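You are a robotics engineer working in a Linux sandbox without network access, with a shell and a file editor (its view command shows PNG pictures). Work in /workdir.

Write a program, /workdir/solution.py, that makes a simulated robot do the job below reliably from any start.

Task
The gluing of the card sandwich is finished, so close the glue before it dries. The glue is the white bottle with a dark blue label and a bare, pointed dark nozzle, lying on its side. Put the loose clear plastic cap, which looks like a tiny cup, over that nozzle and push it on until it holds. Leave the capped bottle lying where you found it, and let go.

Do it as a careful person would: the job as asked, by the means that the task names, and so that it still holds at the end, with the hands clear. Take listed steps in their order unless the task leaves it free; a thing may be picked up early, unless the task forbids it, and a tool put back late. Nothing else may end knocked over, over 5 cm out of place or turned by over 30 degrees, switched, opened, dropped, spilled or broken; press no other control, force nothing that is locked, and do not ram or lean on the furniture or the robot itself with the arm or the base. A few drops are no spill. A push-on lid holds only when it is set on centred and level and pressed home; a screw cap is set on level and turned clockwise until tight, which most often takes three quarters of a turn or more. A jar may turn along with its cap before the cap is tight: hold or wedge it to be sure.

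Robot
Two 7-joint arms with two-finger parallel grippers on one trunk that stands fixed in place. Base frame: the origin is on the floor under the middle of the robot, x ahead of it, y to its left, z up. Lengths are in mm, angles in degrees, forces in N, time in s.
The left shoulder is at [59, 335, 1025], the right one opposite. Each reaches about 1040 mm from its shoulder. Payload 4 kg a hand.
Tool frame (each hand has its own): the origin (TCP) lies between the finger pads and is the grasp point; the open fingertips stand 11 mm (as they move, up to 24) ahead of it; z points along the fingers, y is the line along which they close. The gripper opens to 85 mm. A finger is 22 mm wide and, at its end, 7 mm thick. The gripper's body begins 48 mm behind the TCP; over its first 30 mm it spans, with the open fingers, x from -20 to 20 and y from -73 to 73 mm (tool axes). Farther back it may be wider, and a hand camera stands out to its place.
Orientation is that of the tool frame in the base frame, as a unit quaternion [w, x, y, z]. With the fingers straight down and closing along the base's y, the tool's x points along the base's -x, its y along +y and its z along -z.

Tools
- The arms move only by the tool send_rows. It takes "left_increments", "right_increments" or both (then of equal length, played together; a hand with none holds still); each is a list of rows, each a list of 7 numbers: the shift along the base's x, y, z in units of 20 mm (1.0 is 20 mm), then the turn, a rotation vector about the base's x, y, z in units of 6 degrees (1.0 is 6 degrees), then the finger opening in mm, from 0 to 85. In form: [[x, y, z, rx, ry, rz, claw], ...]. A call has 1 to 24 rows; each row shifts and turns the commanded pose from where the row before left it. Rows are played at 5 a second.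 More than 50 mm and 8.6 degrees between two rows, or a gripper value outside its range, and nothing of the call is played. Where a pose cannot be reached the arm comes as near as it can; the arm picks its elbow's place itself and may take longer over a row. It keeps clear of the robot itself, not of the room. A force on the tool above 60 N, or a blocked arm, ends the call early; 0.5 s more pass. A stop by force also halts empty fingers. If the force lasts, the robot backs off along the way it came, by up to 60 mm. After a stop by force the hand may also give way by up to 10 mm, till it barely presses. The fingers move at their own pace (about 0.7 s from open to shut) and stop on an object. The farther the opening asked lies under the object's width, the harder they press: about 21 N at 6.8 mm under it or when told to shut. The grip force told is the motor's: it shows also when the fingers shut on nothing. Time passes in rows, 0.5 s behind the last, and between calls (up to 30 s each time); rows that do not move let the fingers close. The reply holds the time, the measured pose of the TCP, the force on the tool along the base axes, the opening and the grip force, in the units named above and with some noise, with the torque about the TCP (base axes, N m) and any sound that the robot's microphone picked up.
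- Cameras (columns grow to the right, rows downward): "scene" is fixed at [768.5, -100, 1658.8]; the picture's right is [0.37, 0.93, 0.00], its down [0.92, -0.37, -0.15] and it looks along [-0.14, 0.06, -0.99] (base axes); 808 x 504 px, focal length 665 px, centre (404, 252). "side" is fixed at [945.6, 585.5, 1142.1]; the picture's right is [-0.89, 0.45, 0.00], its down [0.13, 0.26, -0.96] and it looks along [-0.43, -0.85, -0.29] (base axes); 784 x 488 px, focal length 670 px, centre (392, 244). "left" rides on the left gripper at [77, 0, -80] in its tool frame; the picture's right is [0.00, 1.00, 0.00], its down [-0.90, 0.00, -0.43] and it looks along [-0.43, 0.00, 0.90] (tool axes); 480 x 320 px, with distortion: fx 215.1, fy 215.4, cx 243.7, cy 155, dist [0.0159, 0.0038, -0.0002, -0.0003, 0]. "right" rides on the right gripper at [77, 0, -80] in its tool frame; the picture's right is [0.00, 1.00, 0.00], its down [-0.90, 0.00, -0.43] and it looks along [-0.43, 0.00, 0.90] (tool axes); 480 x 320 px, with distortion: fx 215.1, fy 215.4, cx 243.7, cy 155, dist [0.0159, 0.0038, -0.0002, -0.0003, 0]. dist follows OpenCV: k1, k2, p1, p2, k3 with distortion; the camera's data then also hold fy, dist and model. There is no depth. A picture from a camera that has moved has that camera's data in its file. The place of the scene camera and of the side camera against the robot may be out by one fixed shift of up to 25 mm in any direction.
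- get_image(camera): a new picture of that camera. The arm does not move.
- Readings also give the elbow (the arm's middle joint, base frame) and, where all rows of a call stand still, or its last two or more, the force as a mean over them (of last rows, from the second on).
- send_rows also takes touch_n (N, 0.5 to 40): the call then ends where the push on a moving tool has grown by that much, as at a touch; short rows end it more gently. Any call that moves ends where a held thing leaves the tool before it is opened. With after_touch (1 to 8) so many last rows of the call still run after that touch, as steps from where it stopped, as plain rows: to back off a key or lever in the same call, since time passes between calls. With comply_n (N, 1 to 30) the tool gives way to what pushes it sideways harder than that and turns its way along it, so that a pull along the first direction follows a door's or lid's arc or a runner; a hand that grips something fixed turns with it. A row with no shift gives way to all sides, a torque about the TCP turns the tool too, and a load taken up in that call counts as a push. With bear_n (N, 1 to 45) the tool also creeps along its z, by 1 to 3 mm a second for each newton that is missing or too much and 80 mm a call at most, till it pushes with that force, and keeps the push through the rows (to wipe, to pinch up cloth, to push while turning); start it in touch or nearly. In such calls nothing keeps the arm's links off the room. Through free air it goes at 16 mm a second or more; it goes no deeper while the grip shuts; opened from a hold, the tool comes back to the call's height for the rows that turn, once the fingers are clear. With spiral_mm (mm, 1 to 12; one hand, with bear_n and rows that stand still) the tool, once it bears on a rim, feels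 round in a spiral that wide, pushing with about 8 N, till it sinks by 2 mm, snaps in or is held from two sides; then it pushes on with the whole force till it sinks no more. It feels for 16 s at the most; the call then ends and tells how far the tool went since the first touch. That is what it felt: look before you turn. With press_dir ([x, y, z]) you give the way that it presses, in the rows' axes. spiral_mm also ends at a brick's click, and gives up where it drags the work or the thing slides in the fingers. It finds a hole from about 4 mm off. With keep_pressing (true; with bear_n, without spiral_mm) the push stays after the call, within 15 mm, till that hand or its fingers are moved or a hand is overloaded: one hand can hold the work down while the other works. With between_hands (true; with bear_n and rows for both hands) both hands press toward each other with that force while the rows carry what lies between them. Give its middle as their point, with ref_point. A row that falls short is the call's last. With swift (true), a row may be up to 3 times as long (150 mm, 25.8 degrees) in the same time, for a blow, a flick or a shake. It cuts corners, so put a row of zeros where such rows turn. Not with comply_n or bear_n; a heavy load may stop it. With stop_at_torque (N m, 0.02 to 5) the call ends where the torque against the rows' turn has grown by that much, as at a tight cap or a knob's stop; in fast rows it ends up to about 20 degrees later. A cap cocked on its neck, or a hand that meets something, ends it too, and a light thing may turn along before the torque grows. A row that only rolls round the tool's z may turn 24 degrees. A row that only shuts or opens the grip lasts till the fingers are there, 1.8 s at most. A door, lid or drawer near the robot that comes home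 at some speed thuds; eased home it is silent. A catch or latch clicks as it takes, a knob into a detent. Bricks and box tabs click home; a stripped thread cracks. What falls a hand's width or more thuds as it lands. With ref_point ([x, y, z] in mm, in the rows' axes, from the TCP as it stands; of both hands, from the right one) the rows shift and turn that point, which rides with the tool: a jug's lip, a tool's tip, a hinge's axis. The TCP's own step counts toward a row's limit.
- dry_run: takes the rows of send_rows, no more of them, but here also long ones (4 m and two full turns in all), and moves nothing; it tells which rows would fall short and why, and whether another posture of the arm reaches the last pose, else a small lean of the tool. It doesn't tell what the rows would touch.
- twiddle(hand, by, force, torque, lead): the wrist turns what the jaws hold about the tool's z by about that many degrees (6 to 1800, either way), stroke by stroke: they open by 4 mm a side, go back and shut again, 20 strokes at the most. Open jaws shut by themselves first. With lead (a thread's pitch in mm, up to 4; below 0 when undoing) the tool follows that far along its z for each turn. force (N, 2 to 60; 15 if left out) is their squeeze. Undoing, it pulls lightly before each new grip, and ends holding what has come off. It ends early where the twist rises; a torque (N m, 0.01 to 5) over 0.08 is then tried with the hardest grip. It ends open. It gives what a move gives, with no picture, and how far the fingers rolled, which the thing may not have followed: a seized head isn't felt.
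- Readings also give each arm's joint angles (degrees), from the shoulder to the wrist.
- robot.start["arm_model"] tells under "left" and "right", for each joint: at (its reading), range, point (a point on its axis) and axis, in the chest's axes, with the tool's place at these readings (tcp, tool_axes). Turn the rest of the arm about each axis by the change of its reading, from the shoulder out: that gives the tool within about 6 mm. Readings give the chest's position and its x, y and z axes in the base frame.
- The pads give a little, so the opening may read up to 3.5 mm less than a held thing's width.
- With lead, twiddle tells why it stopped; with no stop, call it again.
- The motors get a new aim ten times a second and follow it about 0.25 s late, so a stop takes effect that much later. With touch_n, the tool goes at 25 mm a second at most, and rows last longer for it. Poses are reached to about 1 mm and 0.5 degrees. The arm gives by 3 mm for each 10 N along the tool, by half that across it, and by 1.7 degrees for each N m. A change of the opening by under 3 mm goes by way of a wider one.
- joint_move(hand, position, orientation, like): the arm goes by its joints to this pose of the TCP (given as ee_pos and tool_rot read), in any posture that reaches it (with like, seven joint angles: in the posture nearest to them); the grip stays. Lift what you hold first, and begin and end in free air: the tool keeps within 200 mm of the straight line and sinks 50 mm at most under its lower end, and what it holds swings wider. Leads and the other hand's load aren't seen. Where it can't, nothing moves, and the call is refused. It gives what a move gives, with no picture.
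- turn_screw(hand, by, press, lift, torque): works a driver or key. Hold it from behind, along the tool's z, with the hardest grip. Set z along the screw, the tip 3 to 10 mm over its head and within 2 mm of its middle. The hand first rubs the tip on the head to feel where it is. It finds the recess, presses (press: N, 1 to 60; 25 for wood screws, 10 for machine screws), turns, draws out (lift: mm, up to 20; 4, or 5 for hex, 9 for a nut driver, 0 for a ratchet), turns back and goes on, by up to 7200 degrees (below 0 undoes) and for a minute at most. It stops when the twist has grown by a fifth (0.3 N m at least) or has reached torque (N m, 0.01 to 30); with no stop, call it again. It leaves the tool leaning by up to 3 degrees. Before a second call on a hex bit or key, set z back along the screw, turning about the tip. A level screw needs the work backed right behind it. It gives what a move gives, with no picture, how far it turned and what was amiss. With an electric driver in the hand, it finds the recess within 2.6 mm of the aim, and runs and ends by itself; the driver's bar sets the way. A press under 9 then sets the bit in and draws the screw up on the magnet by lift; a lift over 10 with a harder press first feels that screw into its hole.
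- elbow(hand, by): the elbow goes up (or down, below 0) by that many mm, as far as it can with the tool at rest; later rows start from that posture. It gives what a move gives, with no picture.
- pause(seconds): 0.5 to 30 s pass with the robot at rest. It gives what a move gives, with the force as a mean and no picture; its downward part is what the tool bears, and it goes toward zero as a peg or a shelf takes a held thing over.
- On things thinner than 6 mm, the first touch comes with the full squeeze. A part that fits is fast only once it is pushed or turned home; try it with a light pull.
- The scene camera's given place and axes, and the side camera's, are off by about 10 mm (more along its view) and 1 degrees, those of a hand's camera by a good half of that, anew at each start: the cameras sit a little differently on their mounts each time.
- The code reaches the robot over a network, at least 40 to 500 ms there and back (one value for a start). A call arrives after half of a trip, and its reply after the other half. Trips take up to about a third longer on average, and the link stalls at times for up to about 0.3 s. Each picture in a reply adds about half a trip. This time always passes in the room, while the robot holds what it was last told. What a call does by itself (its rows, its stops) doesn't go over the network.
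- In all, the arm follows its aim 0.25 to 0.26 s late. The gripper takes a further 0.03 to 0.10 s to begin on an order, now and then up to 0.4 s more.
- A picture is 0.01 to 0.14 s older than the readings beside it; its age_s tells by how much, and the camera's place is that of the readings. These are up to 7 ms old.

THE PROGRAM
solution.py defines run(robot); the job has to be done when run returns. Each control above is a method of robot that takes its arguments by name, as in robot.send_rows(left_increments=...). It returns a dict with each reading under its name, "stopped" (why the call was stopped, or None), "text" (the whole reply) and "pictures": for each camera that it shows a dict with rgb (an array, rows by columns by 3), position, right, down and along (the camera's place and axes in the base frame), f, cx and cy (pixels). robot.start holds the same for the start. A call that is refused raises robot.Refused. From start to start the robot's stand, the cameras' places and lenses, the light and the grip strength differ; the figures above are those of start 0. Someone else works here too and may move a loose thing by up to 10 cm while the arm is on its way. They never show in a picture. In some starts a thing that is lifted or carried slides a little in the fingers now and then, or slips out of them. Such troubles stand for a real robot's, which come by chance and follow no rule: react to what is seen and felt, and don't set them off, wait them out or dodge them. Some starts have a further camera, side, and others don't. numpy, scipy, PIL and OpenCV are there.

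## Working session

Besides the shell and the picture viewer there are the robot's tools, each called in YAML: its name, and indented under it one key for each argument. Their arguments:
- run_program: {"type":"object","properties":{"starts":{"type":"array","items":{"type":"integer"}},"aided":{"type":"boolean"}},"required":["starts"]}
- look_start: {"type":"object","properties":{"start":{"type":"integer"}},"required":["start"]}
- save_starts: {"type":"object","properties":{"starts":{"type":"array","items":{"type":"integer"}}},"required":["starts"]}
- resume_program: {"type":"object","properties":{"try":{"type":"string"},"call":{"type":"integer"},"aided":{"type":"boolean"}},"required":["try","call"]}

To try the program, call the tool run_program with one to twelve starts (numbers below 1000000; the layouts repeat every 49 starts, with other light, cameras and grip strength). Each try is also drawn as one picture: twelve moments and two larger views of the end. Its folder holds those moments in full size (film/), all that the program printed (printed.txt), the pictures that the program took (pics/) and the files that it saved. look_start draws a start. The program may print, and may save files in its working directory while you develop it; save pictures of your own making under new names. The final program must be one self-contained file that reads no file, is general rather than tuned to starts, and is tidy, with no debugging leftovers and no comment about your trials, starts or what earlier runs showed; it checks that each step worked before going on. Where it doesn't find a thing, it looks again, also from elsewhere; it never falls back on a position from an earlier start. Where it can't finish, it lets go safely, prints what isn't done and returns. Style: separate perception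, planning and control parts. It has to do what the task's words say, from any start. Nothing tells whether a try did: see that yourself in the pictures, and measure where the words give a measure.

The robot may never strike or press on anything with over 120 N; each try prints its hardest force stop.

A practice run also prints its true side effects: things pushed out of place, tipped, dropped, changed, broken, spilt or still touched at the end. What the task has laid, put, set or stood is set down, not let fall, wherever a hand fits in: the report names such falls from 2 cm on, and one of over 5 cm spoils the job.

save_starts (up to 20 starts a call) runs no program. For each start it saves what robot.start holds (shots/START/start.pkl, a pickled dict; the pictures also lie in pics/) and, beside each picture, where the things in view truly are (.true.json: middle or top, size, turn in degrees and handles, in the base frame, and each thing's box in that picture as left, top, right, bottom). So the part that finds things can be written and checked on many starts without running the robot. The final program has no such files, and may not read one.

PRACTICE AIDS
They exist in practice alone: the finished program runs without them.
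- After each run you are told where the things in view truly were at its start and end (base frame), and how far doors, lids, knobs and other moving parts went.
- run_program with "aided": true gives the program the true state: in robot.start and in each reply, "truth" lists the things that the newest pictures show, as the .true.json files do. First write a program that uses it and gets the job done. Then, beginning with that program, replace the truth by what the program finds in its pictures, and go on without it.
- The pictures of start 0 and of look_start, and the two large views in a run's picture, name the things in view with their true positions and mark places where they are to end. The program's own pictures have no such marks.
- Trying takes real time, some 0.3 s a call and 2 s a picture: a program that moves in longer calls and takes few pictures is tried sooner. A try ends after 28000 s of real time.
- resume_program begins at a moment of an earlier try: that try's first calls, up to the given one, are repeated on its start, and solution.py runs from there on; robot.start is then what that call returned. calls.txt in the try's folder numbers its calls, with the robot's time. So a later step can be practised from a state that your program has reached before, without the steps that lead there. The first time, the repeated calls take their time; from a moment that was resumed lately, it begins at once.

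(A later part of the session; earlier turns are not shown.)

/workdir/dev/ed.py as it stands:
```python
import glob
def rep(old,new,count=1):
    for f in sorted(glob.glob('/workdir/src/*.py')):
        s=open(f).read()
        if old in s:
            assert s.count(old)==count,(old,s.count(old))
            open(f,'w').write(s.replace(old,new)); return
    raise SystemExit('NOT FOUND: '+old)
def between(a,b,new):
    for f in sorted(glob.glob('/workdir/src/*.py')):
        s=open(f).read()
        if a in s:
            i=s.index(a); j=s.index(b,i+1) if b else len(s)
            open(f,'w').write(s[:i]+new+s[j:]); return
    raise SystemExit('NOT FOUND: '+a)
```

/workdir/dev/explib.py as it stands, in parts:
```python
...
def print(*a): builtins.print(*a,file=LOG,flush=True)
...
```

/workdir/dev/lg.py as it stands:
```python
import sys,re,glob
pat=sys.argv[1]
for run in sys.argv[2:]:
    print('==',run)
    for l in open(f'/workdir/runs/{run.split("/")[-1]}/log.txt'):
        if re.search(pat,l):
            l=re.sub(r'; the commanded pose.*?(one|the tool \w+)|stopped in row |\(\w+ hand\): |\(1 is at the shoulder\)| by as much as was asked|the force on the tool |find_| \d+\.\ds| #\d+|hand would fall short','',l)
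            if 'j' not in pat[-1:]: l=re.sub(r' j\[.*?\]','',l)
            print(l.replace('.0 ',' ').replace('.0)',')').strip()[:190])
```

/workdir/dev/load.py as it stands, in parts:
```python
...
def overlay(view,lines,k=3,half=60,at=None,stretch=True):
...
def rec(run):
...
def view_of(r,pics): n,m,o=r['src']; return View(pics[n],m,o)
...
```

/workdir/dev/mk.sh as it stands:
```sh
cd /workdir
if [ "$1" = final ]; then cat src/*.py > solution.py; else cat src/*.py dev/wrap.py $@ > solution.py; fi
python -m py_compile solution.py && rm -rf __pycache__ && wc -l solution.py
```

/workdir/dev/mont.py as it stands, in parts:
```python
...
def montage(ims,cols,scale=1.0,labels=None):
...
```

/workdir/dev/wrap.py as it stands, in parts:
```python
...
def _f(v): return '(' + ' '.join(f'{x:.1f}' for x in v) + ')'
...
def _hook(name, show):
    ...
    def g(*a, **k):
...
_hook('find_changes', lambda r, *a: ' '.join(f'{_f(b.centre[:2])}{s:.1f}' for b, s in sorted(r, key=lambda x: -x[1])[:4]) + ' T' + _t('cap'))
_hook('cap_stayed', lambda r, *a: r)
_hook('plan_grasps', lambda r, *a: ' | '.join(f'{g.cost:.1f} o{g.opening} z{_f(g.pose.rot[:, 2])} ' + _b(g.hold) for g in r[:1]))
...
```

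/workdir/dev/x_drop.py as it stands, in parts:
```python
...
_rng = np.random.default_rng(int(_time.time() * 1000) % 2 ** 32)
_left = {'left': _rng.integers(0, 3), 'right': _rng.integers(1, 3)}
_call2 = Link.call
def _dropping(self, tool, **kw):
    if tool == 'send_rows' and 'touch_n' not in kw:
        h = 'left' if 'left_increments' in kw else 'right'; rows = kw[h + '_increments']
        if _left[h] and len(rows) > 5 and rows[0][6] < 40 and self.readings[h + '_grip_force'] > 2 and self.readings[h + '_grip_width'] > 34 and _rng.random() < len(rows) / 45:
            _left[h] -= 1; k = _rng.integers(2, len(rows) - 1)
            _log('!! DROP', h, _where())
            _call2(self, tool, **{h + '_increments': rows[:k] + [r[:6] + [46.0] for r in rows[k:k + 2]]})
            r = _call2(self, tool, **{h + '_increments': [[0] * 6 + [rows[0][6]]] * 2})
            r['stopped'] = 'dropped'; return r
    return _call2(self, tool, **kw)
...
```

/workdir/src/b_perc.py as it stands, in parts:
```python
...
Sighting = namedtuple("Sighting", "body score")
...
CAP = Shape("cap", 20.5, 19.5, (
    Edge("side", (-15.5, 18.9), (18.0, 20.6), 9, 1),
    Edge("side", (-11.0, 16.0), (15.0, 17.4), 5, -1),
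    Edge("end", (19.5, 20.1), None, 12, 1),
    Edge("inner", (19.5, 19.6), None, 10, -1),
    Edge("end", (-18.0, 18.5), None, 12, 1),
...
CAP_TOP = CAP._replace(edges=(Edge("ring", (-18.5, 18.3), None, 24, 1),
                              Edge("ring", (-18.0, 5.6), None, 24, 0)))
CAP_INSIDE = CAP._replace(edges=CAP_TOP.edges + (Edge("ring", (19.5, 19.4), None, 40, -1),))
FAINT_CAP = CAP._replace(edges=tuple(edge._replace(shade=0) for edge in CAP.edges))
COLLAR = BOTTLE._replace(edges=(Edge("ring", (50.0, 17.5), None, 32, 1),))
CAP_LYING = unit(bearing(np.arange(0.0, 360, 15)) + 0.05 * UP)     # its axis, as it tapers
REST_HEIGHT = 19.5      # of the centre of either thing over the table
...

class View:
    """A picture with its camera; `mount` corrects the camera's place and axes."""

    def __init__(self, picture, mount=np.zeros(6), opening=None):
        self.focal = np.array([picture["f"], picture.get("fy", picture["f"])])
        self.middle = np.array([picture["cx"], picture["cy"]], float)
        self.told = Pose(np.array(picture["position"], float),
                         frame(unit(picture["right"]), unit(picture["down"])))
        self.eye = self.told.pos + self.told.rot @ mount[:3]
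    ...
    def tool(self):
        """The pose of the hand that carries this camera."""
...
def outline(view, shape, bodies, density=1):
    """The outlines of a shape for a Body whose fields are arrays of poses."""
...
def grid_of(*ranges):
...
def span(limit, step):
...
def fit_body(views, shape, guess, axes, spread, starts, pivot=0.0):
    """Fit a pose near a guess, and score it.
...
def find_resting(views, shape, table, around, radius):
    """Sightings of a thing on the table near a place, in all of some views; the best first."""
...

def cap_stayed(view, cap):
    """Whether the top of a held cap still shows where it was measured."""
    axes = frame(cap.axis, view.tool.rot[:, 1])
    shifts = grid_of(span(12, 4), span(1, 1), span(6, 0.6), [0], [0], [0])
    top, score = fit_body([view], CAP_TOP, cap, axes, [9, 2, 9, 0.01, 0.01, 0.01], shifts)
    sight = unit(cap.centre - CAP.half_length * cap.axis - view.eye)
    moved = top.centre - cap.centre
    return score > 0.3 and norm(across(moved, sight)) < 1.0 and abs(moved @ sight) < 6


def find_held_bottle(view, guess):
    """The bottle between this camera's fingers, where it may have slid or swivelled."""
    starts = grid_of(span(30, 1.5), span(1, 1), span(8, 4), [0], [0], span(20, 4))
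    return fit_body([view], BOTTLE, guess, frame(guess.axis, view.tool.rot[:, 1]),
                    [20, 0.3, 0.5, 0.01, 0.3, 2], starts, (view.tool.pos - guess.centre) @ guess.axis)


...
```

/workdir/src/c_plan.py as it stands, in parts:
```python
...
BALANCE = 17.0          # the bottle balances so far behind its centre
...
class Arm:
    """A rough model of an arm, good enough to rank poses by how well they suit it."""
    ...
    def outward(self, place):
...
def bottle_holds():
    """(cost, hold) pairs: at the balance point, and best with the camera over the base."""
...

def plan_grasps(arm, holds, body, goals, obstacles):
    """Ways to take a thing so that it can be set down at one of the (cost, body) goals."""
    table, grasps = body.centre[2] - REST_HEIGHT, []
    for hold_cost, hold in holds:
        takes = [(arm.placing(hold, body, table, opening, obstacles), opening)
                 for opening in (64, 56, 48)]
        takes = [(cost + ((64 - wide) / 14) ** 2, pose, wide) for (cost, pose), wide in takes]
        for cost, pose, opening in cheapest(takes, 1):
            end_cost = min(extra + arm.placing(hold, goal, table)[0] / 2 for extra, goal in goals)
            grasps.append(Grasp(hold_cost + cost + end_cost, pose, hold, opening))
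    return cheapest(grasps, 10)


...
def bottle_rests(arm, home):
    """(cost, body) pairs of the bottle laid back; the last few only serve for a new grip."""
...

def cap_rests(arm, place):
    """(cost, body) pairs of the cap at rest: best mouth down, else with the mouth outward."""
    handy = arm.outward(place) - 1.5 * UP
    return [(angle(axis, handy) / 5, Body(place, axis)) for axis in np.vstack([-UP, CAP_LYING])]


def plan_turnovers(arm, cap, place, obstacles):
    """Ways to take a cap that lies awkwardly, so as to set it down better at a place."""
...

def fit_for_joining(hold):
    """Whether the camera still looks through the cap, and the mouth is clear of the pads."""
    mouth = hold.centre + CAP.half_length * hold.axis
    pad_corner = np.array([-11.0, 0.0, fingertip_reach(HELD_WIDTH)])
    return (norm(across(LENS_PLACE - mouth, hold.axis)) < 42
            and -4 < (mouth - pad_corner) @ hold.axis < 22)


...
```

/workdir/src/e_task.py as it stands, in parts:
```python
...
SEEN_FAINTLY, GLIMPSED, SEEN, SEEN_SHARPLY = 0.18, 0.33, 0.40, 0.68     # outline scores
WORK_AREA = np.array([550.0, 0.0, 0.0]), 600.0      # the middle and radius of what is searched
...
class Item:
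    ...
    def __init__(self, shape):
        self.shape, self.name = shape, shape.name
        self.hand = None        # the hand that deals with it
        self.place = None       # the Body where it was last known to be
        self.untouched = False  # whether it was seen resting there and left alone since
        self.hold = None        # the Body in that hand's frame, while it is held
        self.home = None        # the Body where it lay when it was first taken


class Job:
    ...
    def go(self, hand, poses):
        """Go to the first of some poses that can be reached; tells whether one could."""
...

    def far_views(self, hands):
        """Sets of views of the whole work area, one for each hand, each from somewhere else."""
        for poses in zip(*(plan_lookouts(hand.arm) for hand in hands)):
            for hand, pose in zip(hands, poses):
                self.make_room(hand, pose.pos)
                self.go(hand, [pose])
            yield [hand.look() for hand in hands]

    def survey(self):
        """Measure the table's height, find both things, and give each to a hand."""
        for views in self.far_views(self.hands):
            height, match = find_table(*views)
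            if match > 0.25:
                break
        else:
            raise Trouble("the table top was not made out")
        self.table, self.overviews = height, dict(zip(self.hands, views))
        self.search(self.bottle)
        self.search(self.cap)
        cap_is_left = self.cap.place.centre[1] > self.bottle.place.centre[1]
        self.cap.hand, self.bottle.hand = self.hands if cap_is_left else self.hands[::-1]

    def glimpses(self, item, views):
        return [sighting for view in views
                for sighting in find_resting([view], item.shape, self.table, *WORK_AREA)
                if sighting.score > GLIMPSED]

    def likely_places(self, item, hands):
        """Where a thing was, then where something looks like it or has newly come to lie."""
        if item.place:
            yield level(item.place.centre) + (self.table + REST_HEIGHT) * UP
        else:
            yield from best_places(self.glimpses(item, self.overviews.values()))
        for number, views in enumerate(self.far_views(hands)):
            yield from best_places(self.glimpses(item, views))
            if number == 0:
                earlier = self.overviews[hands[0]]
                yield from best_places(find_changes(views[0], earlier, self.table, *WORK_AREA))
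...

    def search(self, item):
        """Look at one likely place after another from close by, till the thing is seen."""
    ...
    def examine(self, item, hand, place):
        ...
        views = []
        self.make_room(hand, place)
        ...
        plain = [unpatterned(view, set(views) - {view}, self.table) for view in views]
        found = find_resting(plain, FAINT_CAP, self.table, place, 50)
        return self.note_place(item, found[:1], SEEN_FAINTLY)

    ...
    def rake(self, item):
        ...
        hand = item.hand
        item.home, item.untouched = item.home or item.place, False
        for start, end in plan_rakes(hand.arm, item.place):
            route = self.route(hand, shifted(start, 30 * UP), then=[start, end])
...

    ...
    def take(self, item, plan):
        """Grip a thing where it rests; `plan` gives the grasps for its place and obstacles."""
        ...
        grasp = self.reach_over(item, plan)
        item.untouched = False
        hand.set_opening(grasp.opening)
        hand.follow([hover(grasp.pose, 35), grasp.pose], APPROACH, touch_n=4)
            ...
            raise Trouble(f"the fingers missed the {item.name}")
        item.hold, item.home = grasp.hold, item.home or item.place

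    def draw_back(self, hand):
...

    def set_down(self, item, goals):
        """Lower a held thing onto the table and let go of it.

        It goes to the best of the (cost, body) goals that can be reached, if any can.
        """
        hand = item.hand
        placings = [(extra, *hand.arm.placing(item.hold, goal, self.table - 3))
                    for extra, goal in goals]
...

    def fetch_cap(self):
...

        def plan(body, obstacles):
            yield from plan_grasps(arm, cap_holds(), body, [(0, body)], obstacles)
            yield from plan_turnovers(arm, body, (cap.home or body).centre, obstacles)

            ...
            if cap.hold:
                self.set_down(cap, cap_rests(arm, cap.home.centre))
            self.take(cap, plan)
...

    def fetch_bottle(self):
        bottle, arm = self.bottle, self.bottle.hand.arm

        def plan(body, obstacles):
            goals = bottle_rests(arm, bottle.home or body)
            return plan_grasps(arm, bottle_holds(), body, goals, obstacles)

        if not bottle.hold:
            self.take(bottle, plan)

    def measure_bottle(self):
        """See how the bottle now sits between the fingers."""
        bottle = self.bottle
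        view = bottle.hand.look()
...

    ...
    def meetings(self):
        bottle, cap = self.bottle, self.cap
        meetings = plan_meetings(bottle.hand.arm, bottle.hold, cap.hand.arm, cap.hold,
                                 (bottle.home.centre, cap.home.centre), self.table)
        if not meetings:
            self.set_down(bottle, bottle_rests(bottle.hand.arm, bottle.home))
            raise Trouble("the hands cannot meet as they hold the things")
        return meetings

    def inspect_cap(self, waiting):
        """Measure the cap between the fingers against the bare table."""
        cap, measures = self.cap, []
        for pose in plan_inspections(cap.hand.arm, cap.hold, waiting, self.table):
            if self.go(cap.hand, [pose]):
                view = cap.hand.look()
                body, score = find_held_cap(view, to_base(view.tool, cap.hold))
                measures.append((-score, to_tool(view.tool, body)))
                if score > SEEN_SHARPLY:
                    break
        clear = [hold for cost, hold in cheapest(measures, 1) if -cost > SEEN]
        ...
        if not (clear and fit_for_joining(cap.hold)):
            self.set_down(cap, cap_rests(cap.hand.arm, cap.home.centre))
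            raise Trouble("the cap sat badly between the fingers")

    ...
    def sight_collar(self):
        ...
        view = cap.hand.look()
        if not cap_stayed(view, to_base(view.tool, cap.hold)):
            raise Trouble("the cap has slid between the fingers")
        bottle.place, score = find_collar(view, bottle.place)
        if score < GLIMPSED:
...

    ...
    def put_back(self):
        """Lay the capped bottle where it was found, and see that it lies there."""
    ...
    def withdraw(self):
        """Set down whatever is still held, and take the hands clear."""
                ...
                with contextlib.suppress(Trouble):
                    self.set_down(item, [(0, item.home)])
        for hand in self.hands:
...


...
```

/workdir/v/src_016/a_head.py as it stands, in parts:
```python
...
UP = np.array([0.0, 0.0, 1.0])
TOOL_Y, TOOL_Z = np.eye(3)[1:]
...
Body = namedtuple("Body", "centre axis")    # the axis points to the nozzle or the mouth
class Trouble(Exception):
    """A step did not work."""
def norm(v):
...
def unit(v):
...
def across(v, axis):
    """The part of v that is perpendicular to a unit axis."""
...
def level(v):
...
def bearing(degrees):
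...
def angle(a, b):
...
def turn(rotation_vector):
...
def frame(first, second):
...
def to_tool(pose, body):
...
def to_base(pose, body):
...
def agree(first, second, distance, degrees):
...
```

View /workdir/runs/018_start9/film.png

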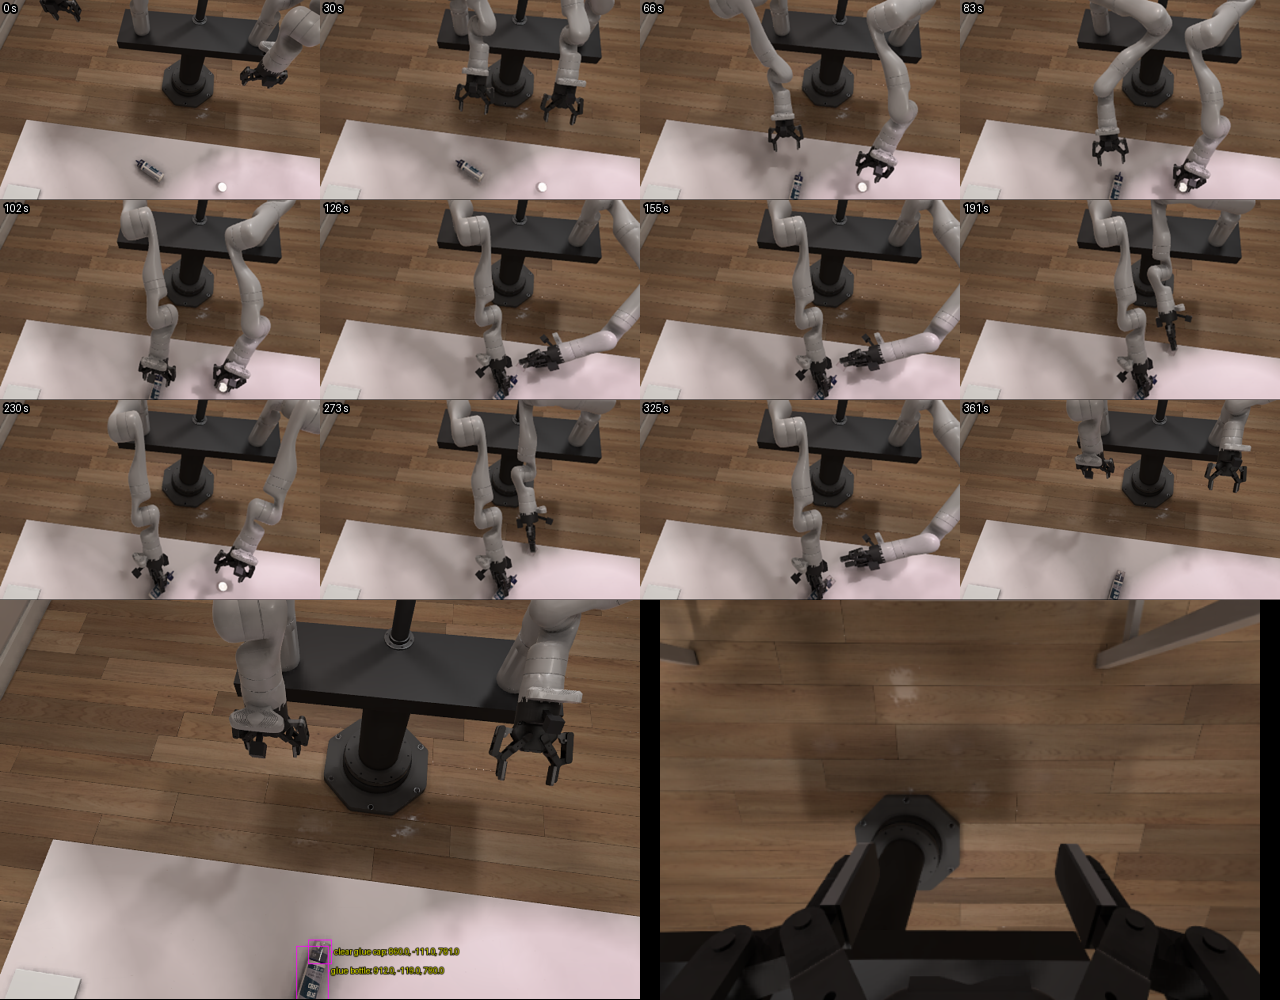

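```bash
cd /workdir && tail -3 runs/018_start1/calls.txt; cat runs/009_start0/printed.txt | tail -3; cat > dev/x_home.py <<'EOF'


def _run(robot):
    job = Job(robot); job.table = 760.0; job.capped = True
    b = job.bottle; job.cap.hand, b.hand = job.hands
    b.place = Body(np.array(NOW[:2] + (779.5,)), bearing(NOW[2])); b.home = Body(np.array(HOME[:2] + (779.5,)), bearing(HOME[2]))
    job.fetch_bottle(); job.put_back(); job.withdraw()
NOW = (653., -268., 208.); HOME = (660., -266., 245.)
_Arm = Arm.__init__
def _arm(self, start, side):
    self.shoulder = np.array([59., 335. if side == 'left' else -335., 1025.]); self.upper, self.fore, self.hand = ARM
    self.aside = np.array([0.0, np.sign(self.shoulder[1]), 0.0])
Arm.__init__ = _arm
EOF
python - <<'EOF' >> dev/x_home.py
import sys; sys.path.insert(0,'/workdir/dev')
from load import *
a=Arm(pickle.load(open('/workdir/shots/1/start.pkl','rb')),'left'); print('ARM =',(float(a.upper),float(a.fore),float(a.hand)))
EOF
sh dev/mk.sh dev/x_home.py
```

```text
90 219.3 s send_rows
91 222.5 s send_rows
92 222.9 s get_image
Trouble: the right hand was stopped: stopped in row 24 (right hand): the held thing left the tool; the commanded pose is now the measured one.
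Trouble: the bottle is not between the fingers.
Done: the glue is closed and lies where it was found.
1494 solution.py
```

resume_program:
  try: "018_start1"
  call: 90
  aided: true

```text
start 1: the program ran to its end; ended at 272 s after 25 calls; force stops 0; side effects: none; picture: runs/019_start1/film.png
truly, at the start (base frame, mm): glue bottle middle [741.0, -213.0, 779.0], turned 155.0 degrees; clear glue cap middle [770.0, 100.0, 779.0], turned -90.0 degrees
truly, at the end (base frame, mm): glue bottle middle [659.0, -264.0, 780.0], turned 170.0 degrees; clear glue cap middle [636.0, -312.0, 781.0], turned 154.0 degrees
truly, parts that move: inner tile bottom flap turns from 180 (shut) to 0 (open) degrees: 12.1 at the start, 12.1 to 12.1 on the way, 12.1 at the end; inner tile right flap turns from 180 (shut) to 0 (open) degrees: 28.1 at the start, 28.1 to 28.1 on the way, 28.1 at the end; outer tile bottom flap turns from 180 (shut) to 0 (open) degrees: 10.1 at the start, 10.1 to 10.1 on the way, 10.1 at the end; inner tile left flap turns from 180 (shut) to 0 (open) degrees: 16.1 at the start, 16.1 to 16.1 on the way, 16.1 at the end; outer tile right flap turns from 180 (shut) to 0 (open) degrees: 14.1 at the start, 14.1 to 14.1 on the way, 14.1 at the end; outer tile left flap turns from 180 (shut) to 0 (open) degrees: 9.1 at the start, 9.1 to 9.1 on the way, 9.1 at the end; inner tile top flap turns from 180 (shut) to 0 (open) degrees: 34.1 at the start, 34.1 to 34.1 on the way, 34.1 at the end; outer tile top flap turns from 180 (shut) to 0 (open) degrees: 30.1 at the start, 30.1 to 30.1 on the way, 30.1 at the end
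```

```bash
cd /workdir && python dev/lg.py 'resting.* bottle' 017_start10 | head -5; sed -i 's/^NOW = .*/NOW = (824., -211., 141.); HOME = (824., -211., 245.)/; s/job.capped = True/job.capped = False/' dev/x_home.py; sh dev/mk.sh dev/x_home.py
```

```text
== 017_start10
9 resting bottle (712.6 -169.7 783.8) h52 p-0 0.28 next 0.22 0.20 T(741 -163 779) y155 t90
9 resting bottle (739.8 -162.5 782.5) h-115 p0 0.64 next 0.41 0.19 T(741 -163 779) y155 t90
12 resting bottle (820.4 -209.7 782.4) h-38 p-0 0.53 next 0.28 0.19 T(824 -211 780) y51 t90
25 resting bottle (824 -212 778.3) h-39 p-0 0.44 next 0.27 0.17 T(824 -211 780) y51 t90
1494 solution.py
```

resume_program:
  try: "017_start10"
  call: 15
  aided: true

```text
start 10: the program ran to its end; ended at 108 s after 27 calls; force stops 0; side effects: none; picture: runs/020_start10/film.png
truly, at the start (base frame, mm): glue bottle middle [741.0, -163.0, 779.0], turned 155.0 degrees
truly, at the end (base frame, mm): glue bottle middle [835.0, -218.0, 780.0], turned 155.0 degrees; clear glue cap middle [770.0, 150.0, 779.0], turned -90.0 degrees
truly, parts that move: inner tile bottom flap turns from 180 (shut) to 0 (open) degrees: 12.1 at the start, 12.1 to 12.1 on the way, 12.1 at the end; inner tile right flap turns from 180 (shut) to 0 (open) degrees: 28.1 at the start, 28.1 to 28.1 on the way, 28.1 at the end; outer tile bottom flap turns from 180 (shut) to 0 (open) degrees: 10.1 at the start, 10.1 to 10.1 on the way, 10.1 at the end; inner tile left flap turns from 180 (shut) to 0 (open) degrees: 16.1 at the start, 16.1 to 16.1 on the way, 16.1 at the end; outer tile right flap turns from 180 (shut) to 0 (open) degrees: 14.1 at the start, 14.1 to 14.1 on the way, 14.1 at the end; outer tile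 left flap turns from 180 (shut) to 0 (open) degrees: 9.1 at the start, 9.1 to 9.1 on the way, 9.1 at the end; inner tile top flap turns from 180 (shut) to 0 (open) degrees: 34.1 at the start, 34.1 to 34.1 on the way, 34.1 at the end
```

```bash
cd /workdir && sed -i 's/^NOW = .*/NOW = (824., -211., 321.); HOME = (741., -163., 245.)/' dev/x_home.py; sh dev/mk.sh dev/x_home.py; python dev/lg.py 'held_cap|stayed|collar|!!' 018_start9 | cut -c1-140 | head -24
```

```text
1494 solution.py
== 018_start9
!! fetch_bottle>take the right hand fell short
50 held_cap (726.5 98.9 811.9) h-30 p-31 0.81 slid(0.6 -0.2 -1.2) 0.5 T(726 99 812) y4 t59
56 cap_stayed False
!! slide_on>sight_collar the cap has slid between the fingers
62 held_cap (728.6 96.7 809.2) h-33 p-31 0.82 slid(5 0.1 0.1) 1.9 T(728 97 809) y2 t58
68 cap_stayed False
!! slide_on>sight_collar the cap has slid between the fingers
74 held_cap (727.1 97.9 810.2) h-32 p-31 0.83 slid(4.5 -0 0.1) 1.3 T(727 98 810) y3 t59
80 cap_stayed False
!! slide_on>sight_collar the cap has slid between the fingers
86 held_cap (727.3 97.1 810.4) h-31 p-31 0.84 slid(3.4 -0 0.1) 0.6 T(727 97 810) y1 t58
92 cap_stayed False
!! slide_on>sight_collar the cap has slid between the fingers
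98 held_cap (725.5 99.2 812.6) h-30 p-31 0.85 slid(0.1 -0 -0.1) 0 T(725 99 813) y2 t59
104 cap_stayed False
!! slide_on>sight_collar the cap has slid between the fingers
110 held_cap (725.6 99.3 809.6) h-30 p-31 0.85 slid(0.1 0 -0.1) 0 T(725 99 810) y2 t59
116 cap_stayed False
!! slide_on>sight_collar the cap has slid between the fingers
122 held_cap (727.9 97.6 811) h-31 p-31 0.84 slid(2.8 0 0.1) 0.7 T(728 98 811) y2 t59
!! bring_together>inspect_cap the cap sat badly between the fingers
145 held_cap (728.5 96.9 809) h-31 p-32 0.81 slid(4.6 0 -0.1) 0.7 T(728 97 809) y1 t58
151 cap_stayed False
```

resume_program:
  try: "017_start10"
  call: 15
  aided: true

```text
start 10: the program ran to its end; ended at 107 s after 27 calls; force stops 0; side effects: none; picture: runs/021_start10/film.png
truly, at the start (base frame, mm): glue bottle middle [741.0, -163.0, 779.0], turned 155.0 degrees
truly, at the end (base frame, mm): glue bottle middle [741.0, -164.0, 779.0], turned -25.0 degrees; clear glue cap middle [770.0, 150.0, 779.0], turned -90.0 degrees
truly, parts that move: inner tile bottom flap turns from 180 (shut) to 0 (open) degrees: 12.1 at the start, 12.1 to 12.1 on the way, 12.1 at the end; outer tile bottom flap turns from 180 (shut) to 0 (open) degrees: 10.1 at the start, 10.1 to 10.1 on the way, 10.1 at the end; inner tile left flap turns from 180 (shut) to 0 (open) degrees: 16.1 at the start, 16.1 to 16.1 on the way, 16.1 at the end; inner tile right flap turns from 180 (shut) to 0 (open) degrees: 28.1 at the start, 28.1 to 28.1 on the way, 28.1 at the end; outer tile right flap turns from 180 (shut) to 0 (open) degrees: 14.1 at the start, 14.1 to 14.1 on the way, 14.1 at the end; outer tile left flap turns from 180 (shut) to 0 (open) degrees: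 9.1 at the start, 9.1 to 9.1 on the way, 9.1 at the end
```

```bash
cd /workdir && export OMP_NUM_THREADS=1 && cat > dev/t_stay.py <<'EOF'
from load import *
ims=[];lab=[]
for run in sys.argv[1:]:
    run=run.split('/')[-1]; R,P=rec(run)
    for r in R:
        if r['fn']!='cap_stayed': continue
        v=view_of(r,P); cap=Body(*r['args'][0])
        axes = frame(cap.axis, v.tool.rot[:, 1])
        shifts = grid_of(span(12, 4), span(1, 1), span(6, 0.6), [0], [0], [0])
        top, score = fit_body([v], CAP_TOP, cap, axes, [9, 2, 9, 0.01, 0.01, 0.01], shifts)
        if not cap_stayed(v,cap):
            print(run,r['src'][0],round(score,2),np.round((top.centre-cap.centre)@axes,1),'true',np.round((r['truth']['cap']['centre']-cap.centre)@axes,1))
            ims.append(overlay(v,outline(v,CAP_TOP,top),k=3,half=52)); lab.append(str(r['src'][0]))
cv2.imwrite('v/m.png',montage(ims[:8],4,1,lab[:8]))
EOF
python dev/t_stay.py runs/018_*; python dev/lg.py 'meetings' 018_start9 | head -3
```

```text
018_start9 56 0.61 [10.6 -0.9 -0.1] true [4.7 0.1 1.3]
018_start9 68 0.54 [10.6 -0.4  0.1] true [1.6 0.3 0.5]
018_start9 80 0.57 [10.6 -0.8  0.3] true [-0.1  0.3  0.2]
018_start9 92 0.5 [12.9 -0.9  0.3] true [-0.5 -0.3  0.5]
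018_start9 104 0.56 [11.2 -0.7  0.3] true [-0.5 -0.3  0.5]
018_start9 116 0.52 [15.3 -1.3 -0. ] true [2.6 0.  0.9]
018_start9 151 0.51 [ 6.9 -0.9  0.7] true [-0.5 -0.2  0.2]
018_start9 163 0.57 [ 8.7 -0.7  0.6] true [1.3 0.1 0.5]
018_start9 180 0.63 [ 8.4 -1.   0.2] true [ 1.3 -0.   0.9]
== 018_start9
45 plan_meetings 20.9 (893.2 1.6 802.1) h150 p8 zb(0.8 0.3 -0.5) zc(0.3 -0.8 -0.4)
57 plan_meetings 19.1 (893.2 1.6 802.1) h150 p8 zb(0.8 0.3 -0.6) zc(0.3 -0.8 -0.4)
```

View /workdir/v/m.png

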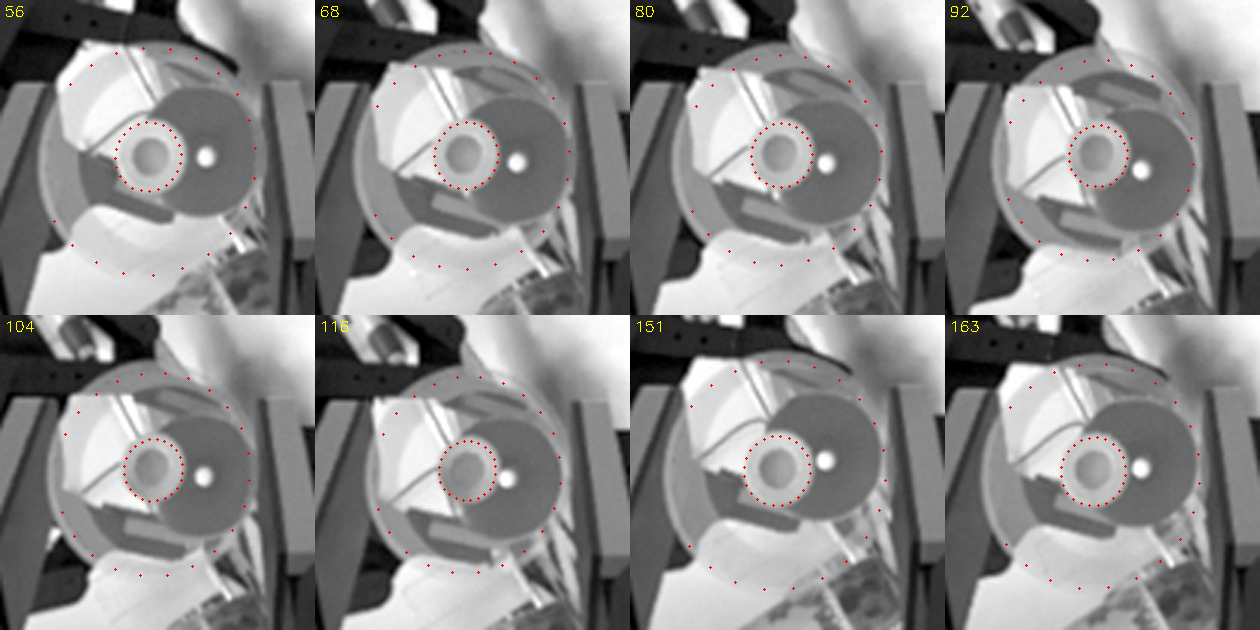

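```bash
cd /workdir && export OMP_NUM_THREADS=1 && cat > dev/t_stay.py <<'EOF'
from load import *
ANY=CAP_TOP._replace(edges=tuple(e._replace(shade=0) for e in CAP_TOP.edges))
D=[]
for run in sys.argv[1:]:
    run=run.split('/')[-1]
    try: R,P=rec(run)
    except Exception: continue
    for r in R:
        if r['fn']!='cap_stayed' or 'cap' not in r['truth']: continue
        v=view_of(r,P); cap=Body(*r['args'][0])
        axes = frame(cap.axis, v.tool.rot[:, 1]); row=[]
        for sh in (CAP_TOP,ANY):
            shifts = grid_of(span(12, 3), span(1, 1), span(6, 0.6), [0], [0], [0])
            top, score = fit_body([v], sh, cap, axes, [9, 2, 9, 0.01, 0.01, 0.01], shifts)
            sight = unit(cap.centre - CAP.half_length * cap.axis - v.eye); m=top.centre-cap.centre
            row+=[score,norm(across(m,sight)),m@sight]
        D.append(row+[(r['truth']['cap']['centre']-cap.centre)@cap.axis])
D=np.array(D); np.set_printoptions(precision=2,suppress=True,linewidth=150)
s=np.abs(D[:,6])<2.2
print(len(D),s.sum()); print(np.percentile(D[s],[0,2,50,98,100],axis=0)); print(D[~s][:,3:])
EOF
python dev/t_stay.py runs/01[1248]_*; python - <<'EOF'
import re,glob,numpy as np
out=[]
for f in sorted(glob.glob('/workdir/runs/01[1-8]*/log.txt')):
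    S=re.findall(r'(\d+) find_resting \S+ bottle \((.*?)\) h(\S+) p\S+ (\S+) next (.*?) T\((.*?)\) y(\S+)',open(f).read())[:2]
    if len(S)<2 or S[0][0]!=S[1][0]: continue
    s=max(S,key=lambda s:float(s[3])); d=np.array(s[1].split(),float)-np.array(s[5].split(),float)
    out.append([np.linalg.norm(d[:2]),float(s[2])+115,float(s[3]),max([float(x[3]) for x in S if abs(float(x[2])+115)>20]+[0])])
print(len(out),np.round(np.percentile(out,[0,10,50,90,100],axis=0),2))
EOF
```

```text
201 195
[[ 0.5   0.07 -3.12  0.51  0.05 -2.02 -1.7 ]
 [ 0.54  0.1  -2.62  0.62  0.1  -1.94 -1.58]
 [ 0.7   0.25 -0.75  0.79  0.24 -0.87  0.3 ]
 [ 0.78  0.78  9.41  0.86  0.75  6.41  1.51]
 [ 0.8   0.87 12.95  0.87  2.45 16.61  1.92]]
[[0.79 0.65 1.62 3.04]
 [0.89 0.67 4.8  6.66]
 [0.87 0.67 4.77 6.41]
 [0.74 2.37 7.27 4.61]
 [0.67 1.   4.3  4.71]
 [0.6  0.28 2.13 2.63]]
54 [[ 0.   -1.    0.57  0.  ]
 [ 0.32  0.    0.6   0.  ]
 [ 1.43  0.    0.64  0.24]
 [ 3.66  3.    0.68  0.3 ]
 [ 7.2   4.    0.69  0.34]]
```

```bash
cd /workdir && export OMP_NUM_THREADS=1 && cat > dev/t_stay.py <<'EOF'
from load import *
ANY=CAP_TOP._replace(edges=tuple(e._replace(shade=0) for e in CAP_TOP.edges))
D=[]
for run in sys.argv[1:]:
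    run=run.split('/')[-1]
    try: R,P=rec(run)
    except Exception: continue
    for r in R:
        if r['fn']!='cap_stayed' or 'cap' not in r['truth']: continue
        v=view_of(r,P); cap=Body(*r['args'][0])
        sight = unit(cap.centre - CAP.half_length * cap.axis - v.eye)
        axes = frame(sight, v.tool.rot[:, 1]); row=[]
        for shifts,sp in ((grid_of([-1],span(.5,.5),span(.5,.5),[0],[0],[0]),[0.5,1,1]),(grid_of(span(12, 3), span(1, 1), span(6, 0.6), [0], [0], [0]),[9,2,9])):
            top, score = fit_body([v], ANY, cap, axes, sp+[0.01, 0.01, 0.01], shifts)
            m=top.centre-cap.centre
            row+=[score,norm(across(m,sight)),m@sight]
        D.append(row+[(r['truth']['cap']['centre']-cap.centre)@cap.axis])
D=np.array(D); np.set_printoptions(precision=2,suppress=True,linewidth=150)
s=np.abs(D[:,6])<2.2
print(len(D),s.sum()); print(np.percentile(D[s],[0,2,50,98,100],axis=0)); print(D[~s]);print(D[s&((D[:,3]-D[:,0]>0.04)|(D[:,5]>3)|(D[:,0]<.55))])
EOF
python dev/t_stay.py runs/01[1248]_*
```

```text
201 195
[[ 0.52  0.04 -0.68  0.56  0.07 -2.   -1.7 ]
 [ 0.6   0.09 -0.67  0.61  0.1  -1.94 -1.58]
 [ 0.79  0.23 -0.41  0.79  0.24 -0.91  0.3 ]
 [ 0.86  0.64  0.19  0.86  0.76  3.56  1.51]
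 [ 0.87  0.86  0.34  0.87  2.27 15.93  1.92]]
[[0.77 0.67 0.38 0.79 0.65 1.62 3.04]
 [0.65 0.68 1.09 0.89 0.67 4.8  6.66]
 [0.62 0.69 1.05 0.87 0.67 4.76 6.41]
 [0.6  1.53 0.24 0.74 2.36 7.17 4.61]
 [0.59 0.76 0.1  0.67 1.   4.3  4.71]
 [0.55 0.31 0.42 0.6  0.28 2.06 2.63]]
[[ 0.8   0.22 -0.49  0.63  2.27 15.93  0.4 ]
 [ 0.81  0.28 -0.52  0.78  0.67  4.18  0.4 ]
 [ 0.54  0.17 -0.18  0.62  0.11  2.11 -0.06]
 [ 0.63  0.36  0.22  0.66  0.74  4.23 -0.31]
 [ 0.64  0.86  0.15  0.73  0.8   3.47 -0.2 ]
 [ 0.52  0.2   0.34  0.56  0.27  1.52  1.65]
 [ 0.6   0.04 -0.18  0.61  0.3   7.61 -0.5 ]]
```

```bash
cd /workdir && PYTHONPATH=dev python - <<'EOF'
from ed import *
between('def cap_stayed(','def find_held_bottle(','''def track_held_cap(view, cap):
    """A measured cap, seen against clutter; if its top has moved, it has slid along its axis."""
    axes, shape = frame(cap.axis, view.tool.rot[:, 1]), unshaded(CAP_TOP)
    same = fit_body([view], shape, cap, axes, [0.5, 0.3, 0.3, 0.01, 0.01, 0.01], np.zeros((1, 6)))
    shifts = grid_of(span(12, 3), span(1, 1), span(6, 0.6), [0], [0], [0])
    top, score = fit_body([view], shape, cap, axes, [9, 2, 9, 0.01, 0.01, 0.01], shifts)
    along, _, sunk = (top.centre - cap.centre) @ axes
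    if score < same.score + 0.06 or (abs(along) < 3.8 and abs(sunk) < 1):
        return Sighting(cap, same.score)
    return Sighting(Body(cap.centre + along * cap.axis, unit(axes @ [CAP.half_length, 0, -sunk])),
                    score)


''')
rep('''FAINT_CAP = CAP._replace(edges=tuple(edge._replace(shade=0) for edge in CAP.edges))
''','')
rep('''class View:''','''def unshaded(shape):
    """The shape as it shows against a background that may be lighter or darker."""
    return shape._replace(edges=tuple(edge._replace(shade=0) for edge in shape.edges))


class View:''')
rep('find_resting(plain, FAINT_CAP,','find_resting(plain, unshaded(CAP),')
rep('''        if not cap_stayed(view, to_base(view.tool, cap.hold)):
            raise Trouble("the cap has slid between the fingers")
''','''        expected = to_base(view.tool, cap.hold)
        body, score = track_held_cap(view, expected)
        if score < SEEN or not agree(body, expected, 10, 5):
            raise Trouble("the cap has slid between the fingers")
        cap.hold = to_tool(view.tool, body)
''')
rep('''        self.search(self.bottle)
        self.search(self.cap)
        cap_is_left = self.cap.place.centre[1] > self.bottle.place.centre[1]
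        self.cap.hand, self.bottle.hand = self.hands if cap_is_left else self.hands[::-1]

    def glimpses(self, item, views):
        return [sighting for view in views
                for sighting in find_resting([view], item.shape, self.table, *WORK_AREA)
''','''        bottle, cap = self.bottle, self.cap
        self.search(bottle)
        bottle.home = bottle.home or self.first_seen(bottle)
        self.search(cap)
        cap.home = cap.place
        cap_is_left = cap.home.centre[1] > bottle.home.centre[1]
        cap.hand, bottle.hand = self.hands if cap_is_left else self.hands[::-1]

    def first_seen(self, item):
        """Where the overviews show a thing that someone may have moved since."""
        found = self.glimpses(item, self.overviews.values(), (item.place.centre, 160))
        first, score = max(found, key=lambda sighting: sighting.score, default=(None, 0))
        return first if score > SEEN and not agree(first, item.place, 10, 6) else item.place

    def glimpses(self, item, views, area=WORK_AREA):
        return [sighting for view in views
                for sighting in find_resting([view], item.shape, self.table, *area)
''')
rep('''        item.home, item.untouched = item.home or item.place, False
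''','''        item.untouched = False
''')
rep('''        item.hold, item.home = grasp.hold, item.home or item.place
''','''        item.hold = grasp.hold
''')
rep('(cap.home or body).centre','cap.home.centre')
rep('# the Body where it lay when it was first taken','# the Body where it was first seen')
between('    def fetch_bottle(self):','    def measure_bottle(','''    def fetch_bottle(self):
        """Take the bottle at its balance point, in a way that allows laying it back."""
        bottle = self.bottle

        def plan(body, obstacles):
            return plan_grasps(bottle.hand.arm, bottle_holds(), body, self.rests(bottle), obstacles)

        if bottle.hold and not balanced(bottle.hold):
            self.set_down(bottle)
        if not bottle.hold:
            self.take(bottle, plan)

''')
rep('''    def set_down(self, item, goals):
        """Lower a held thing onto the table and let go of it.

        It goes to the best of the (cost, body) goals that can be reached, if any can.
        """
        hand = item.hand
''','''    def rests(self, item):
        """(cost, body) pairs of a thing set down at its home."""
        home = item.home._replace(centre=self.on_table(item.home.centre))
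        return (bottle_rests if item is self.bottle else cap_rests)(item.hand.arm, home)

    def set_down(self, item):
        """Lower a held thing onto the table, at its home if that can be reached, and let go."""
        hand, goals = item.hand, self.rests(item)
''')
rep('self.set_down(cap, cap_rests(arm, cap.home.centre))','self.set_down(cap)')
rep('self.set_down(bottle, bottle_rests(bottle.hand.arm, bottle.home))','self.set_down(bottle)',2)
rep('self.set_down(cap, cap_rests(cap.hand.arm, cap.home.centre))','self.set_down(cap)')
rep('self.set_down(item, [(0, item.home)])','self.set_down(item)')
between('def cap_rests(','def fit_for_joining','''def cap_rests(arm, home):
    """(cost, body) pairs of the cap at rest: best mouth down, else with the mouth outward."""
    handy = arm.outward(home.centre) - 1.5 * UP
    return [(angle(axis, handy) / 5, Body(home.centre, axis)) for axis in [-UP, *CAP_LYING]]


def balanced(hold):
    """Whether the pads are still near the bottle's balance point."""
    return abs((hold.centre - 14 * TOOL_Z) @ hold.axis - BALANCE) < 18


''')
rep('''def plan_grasps(''','''def turnover_holds():
    """(cost, hold) pairs for a cap that lies awkwardly, and is only to be set down better."""
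    for lean in range(0, 360, 15):
        yield 0.0, Body(13 * TOOL_Z, turn(lean * TOOL_Y) @ TOOL_Z)


def plan_grasps(''')
rep('plan_turnovers(arm, body, cap.home.centre, obstacles)','plan_grasps(arm, turnover_holds(), body, self.rests(cap), obstacles)')
rep('yield level(item.place.centre) + (self.table + REST_HEIGHT) * UP','yield self.on_table(item.place.centre)')
rep('''    def far_views(self, hands):''','''    def on_table(self, place):
        return level(place) + (self.table + REST_HEIGHT) * UP

    def far_views(self, hands):''')
s=open('dev/wrap.py').read()
s=s.replace("_hook('cap_stayed', lambda r, *a: r)","_hook('track_held_cap', lambda r, v, g: f'{r[1]:.2f} slid{_f((r[0].centre - g.centre) @ frame(g.axis, v.tool.rot[:, 1]))} {angle(r[0].axis, g.axis):.1f}')")
open('dev/wrap.py','w').write(s)
s=open('dev/x_drop.py').read()
s=s.replace("{'left': _rng.integers(0, 3), 'right': _rng.integers(1, 3)}","{'left': _rng.integers(1, 3), 'right': _rng.integers(0, 3)}").replace("len(rows) / 45","len(rows) / (20 if h == 'left' else 70)")
open('dev/x_drop.py','w').write(s)
EOF
sh dev/mk.sh dev/x_drop.py
```

```text
1528 solution.py
```

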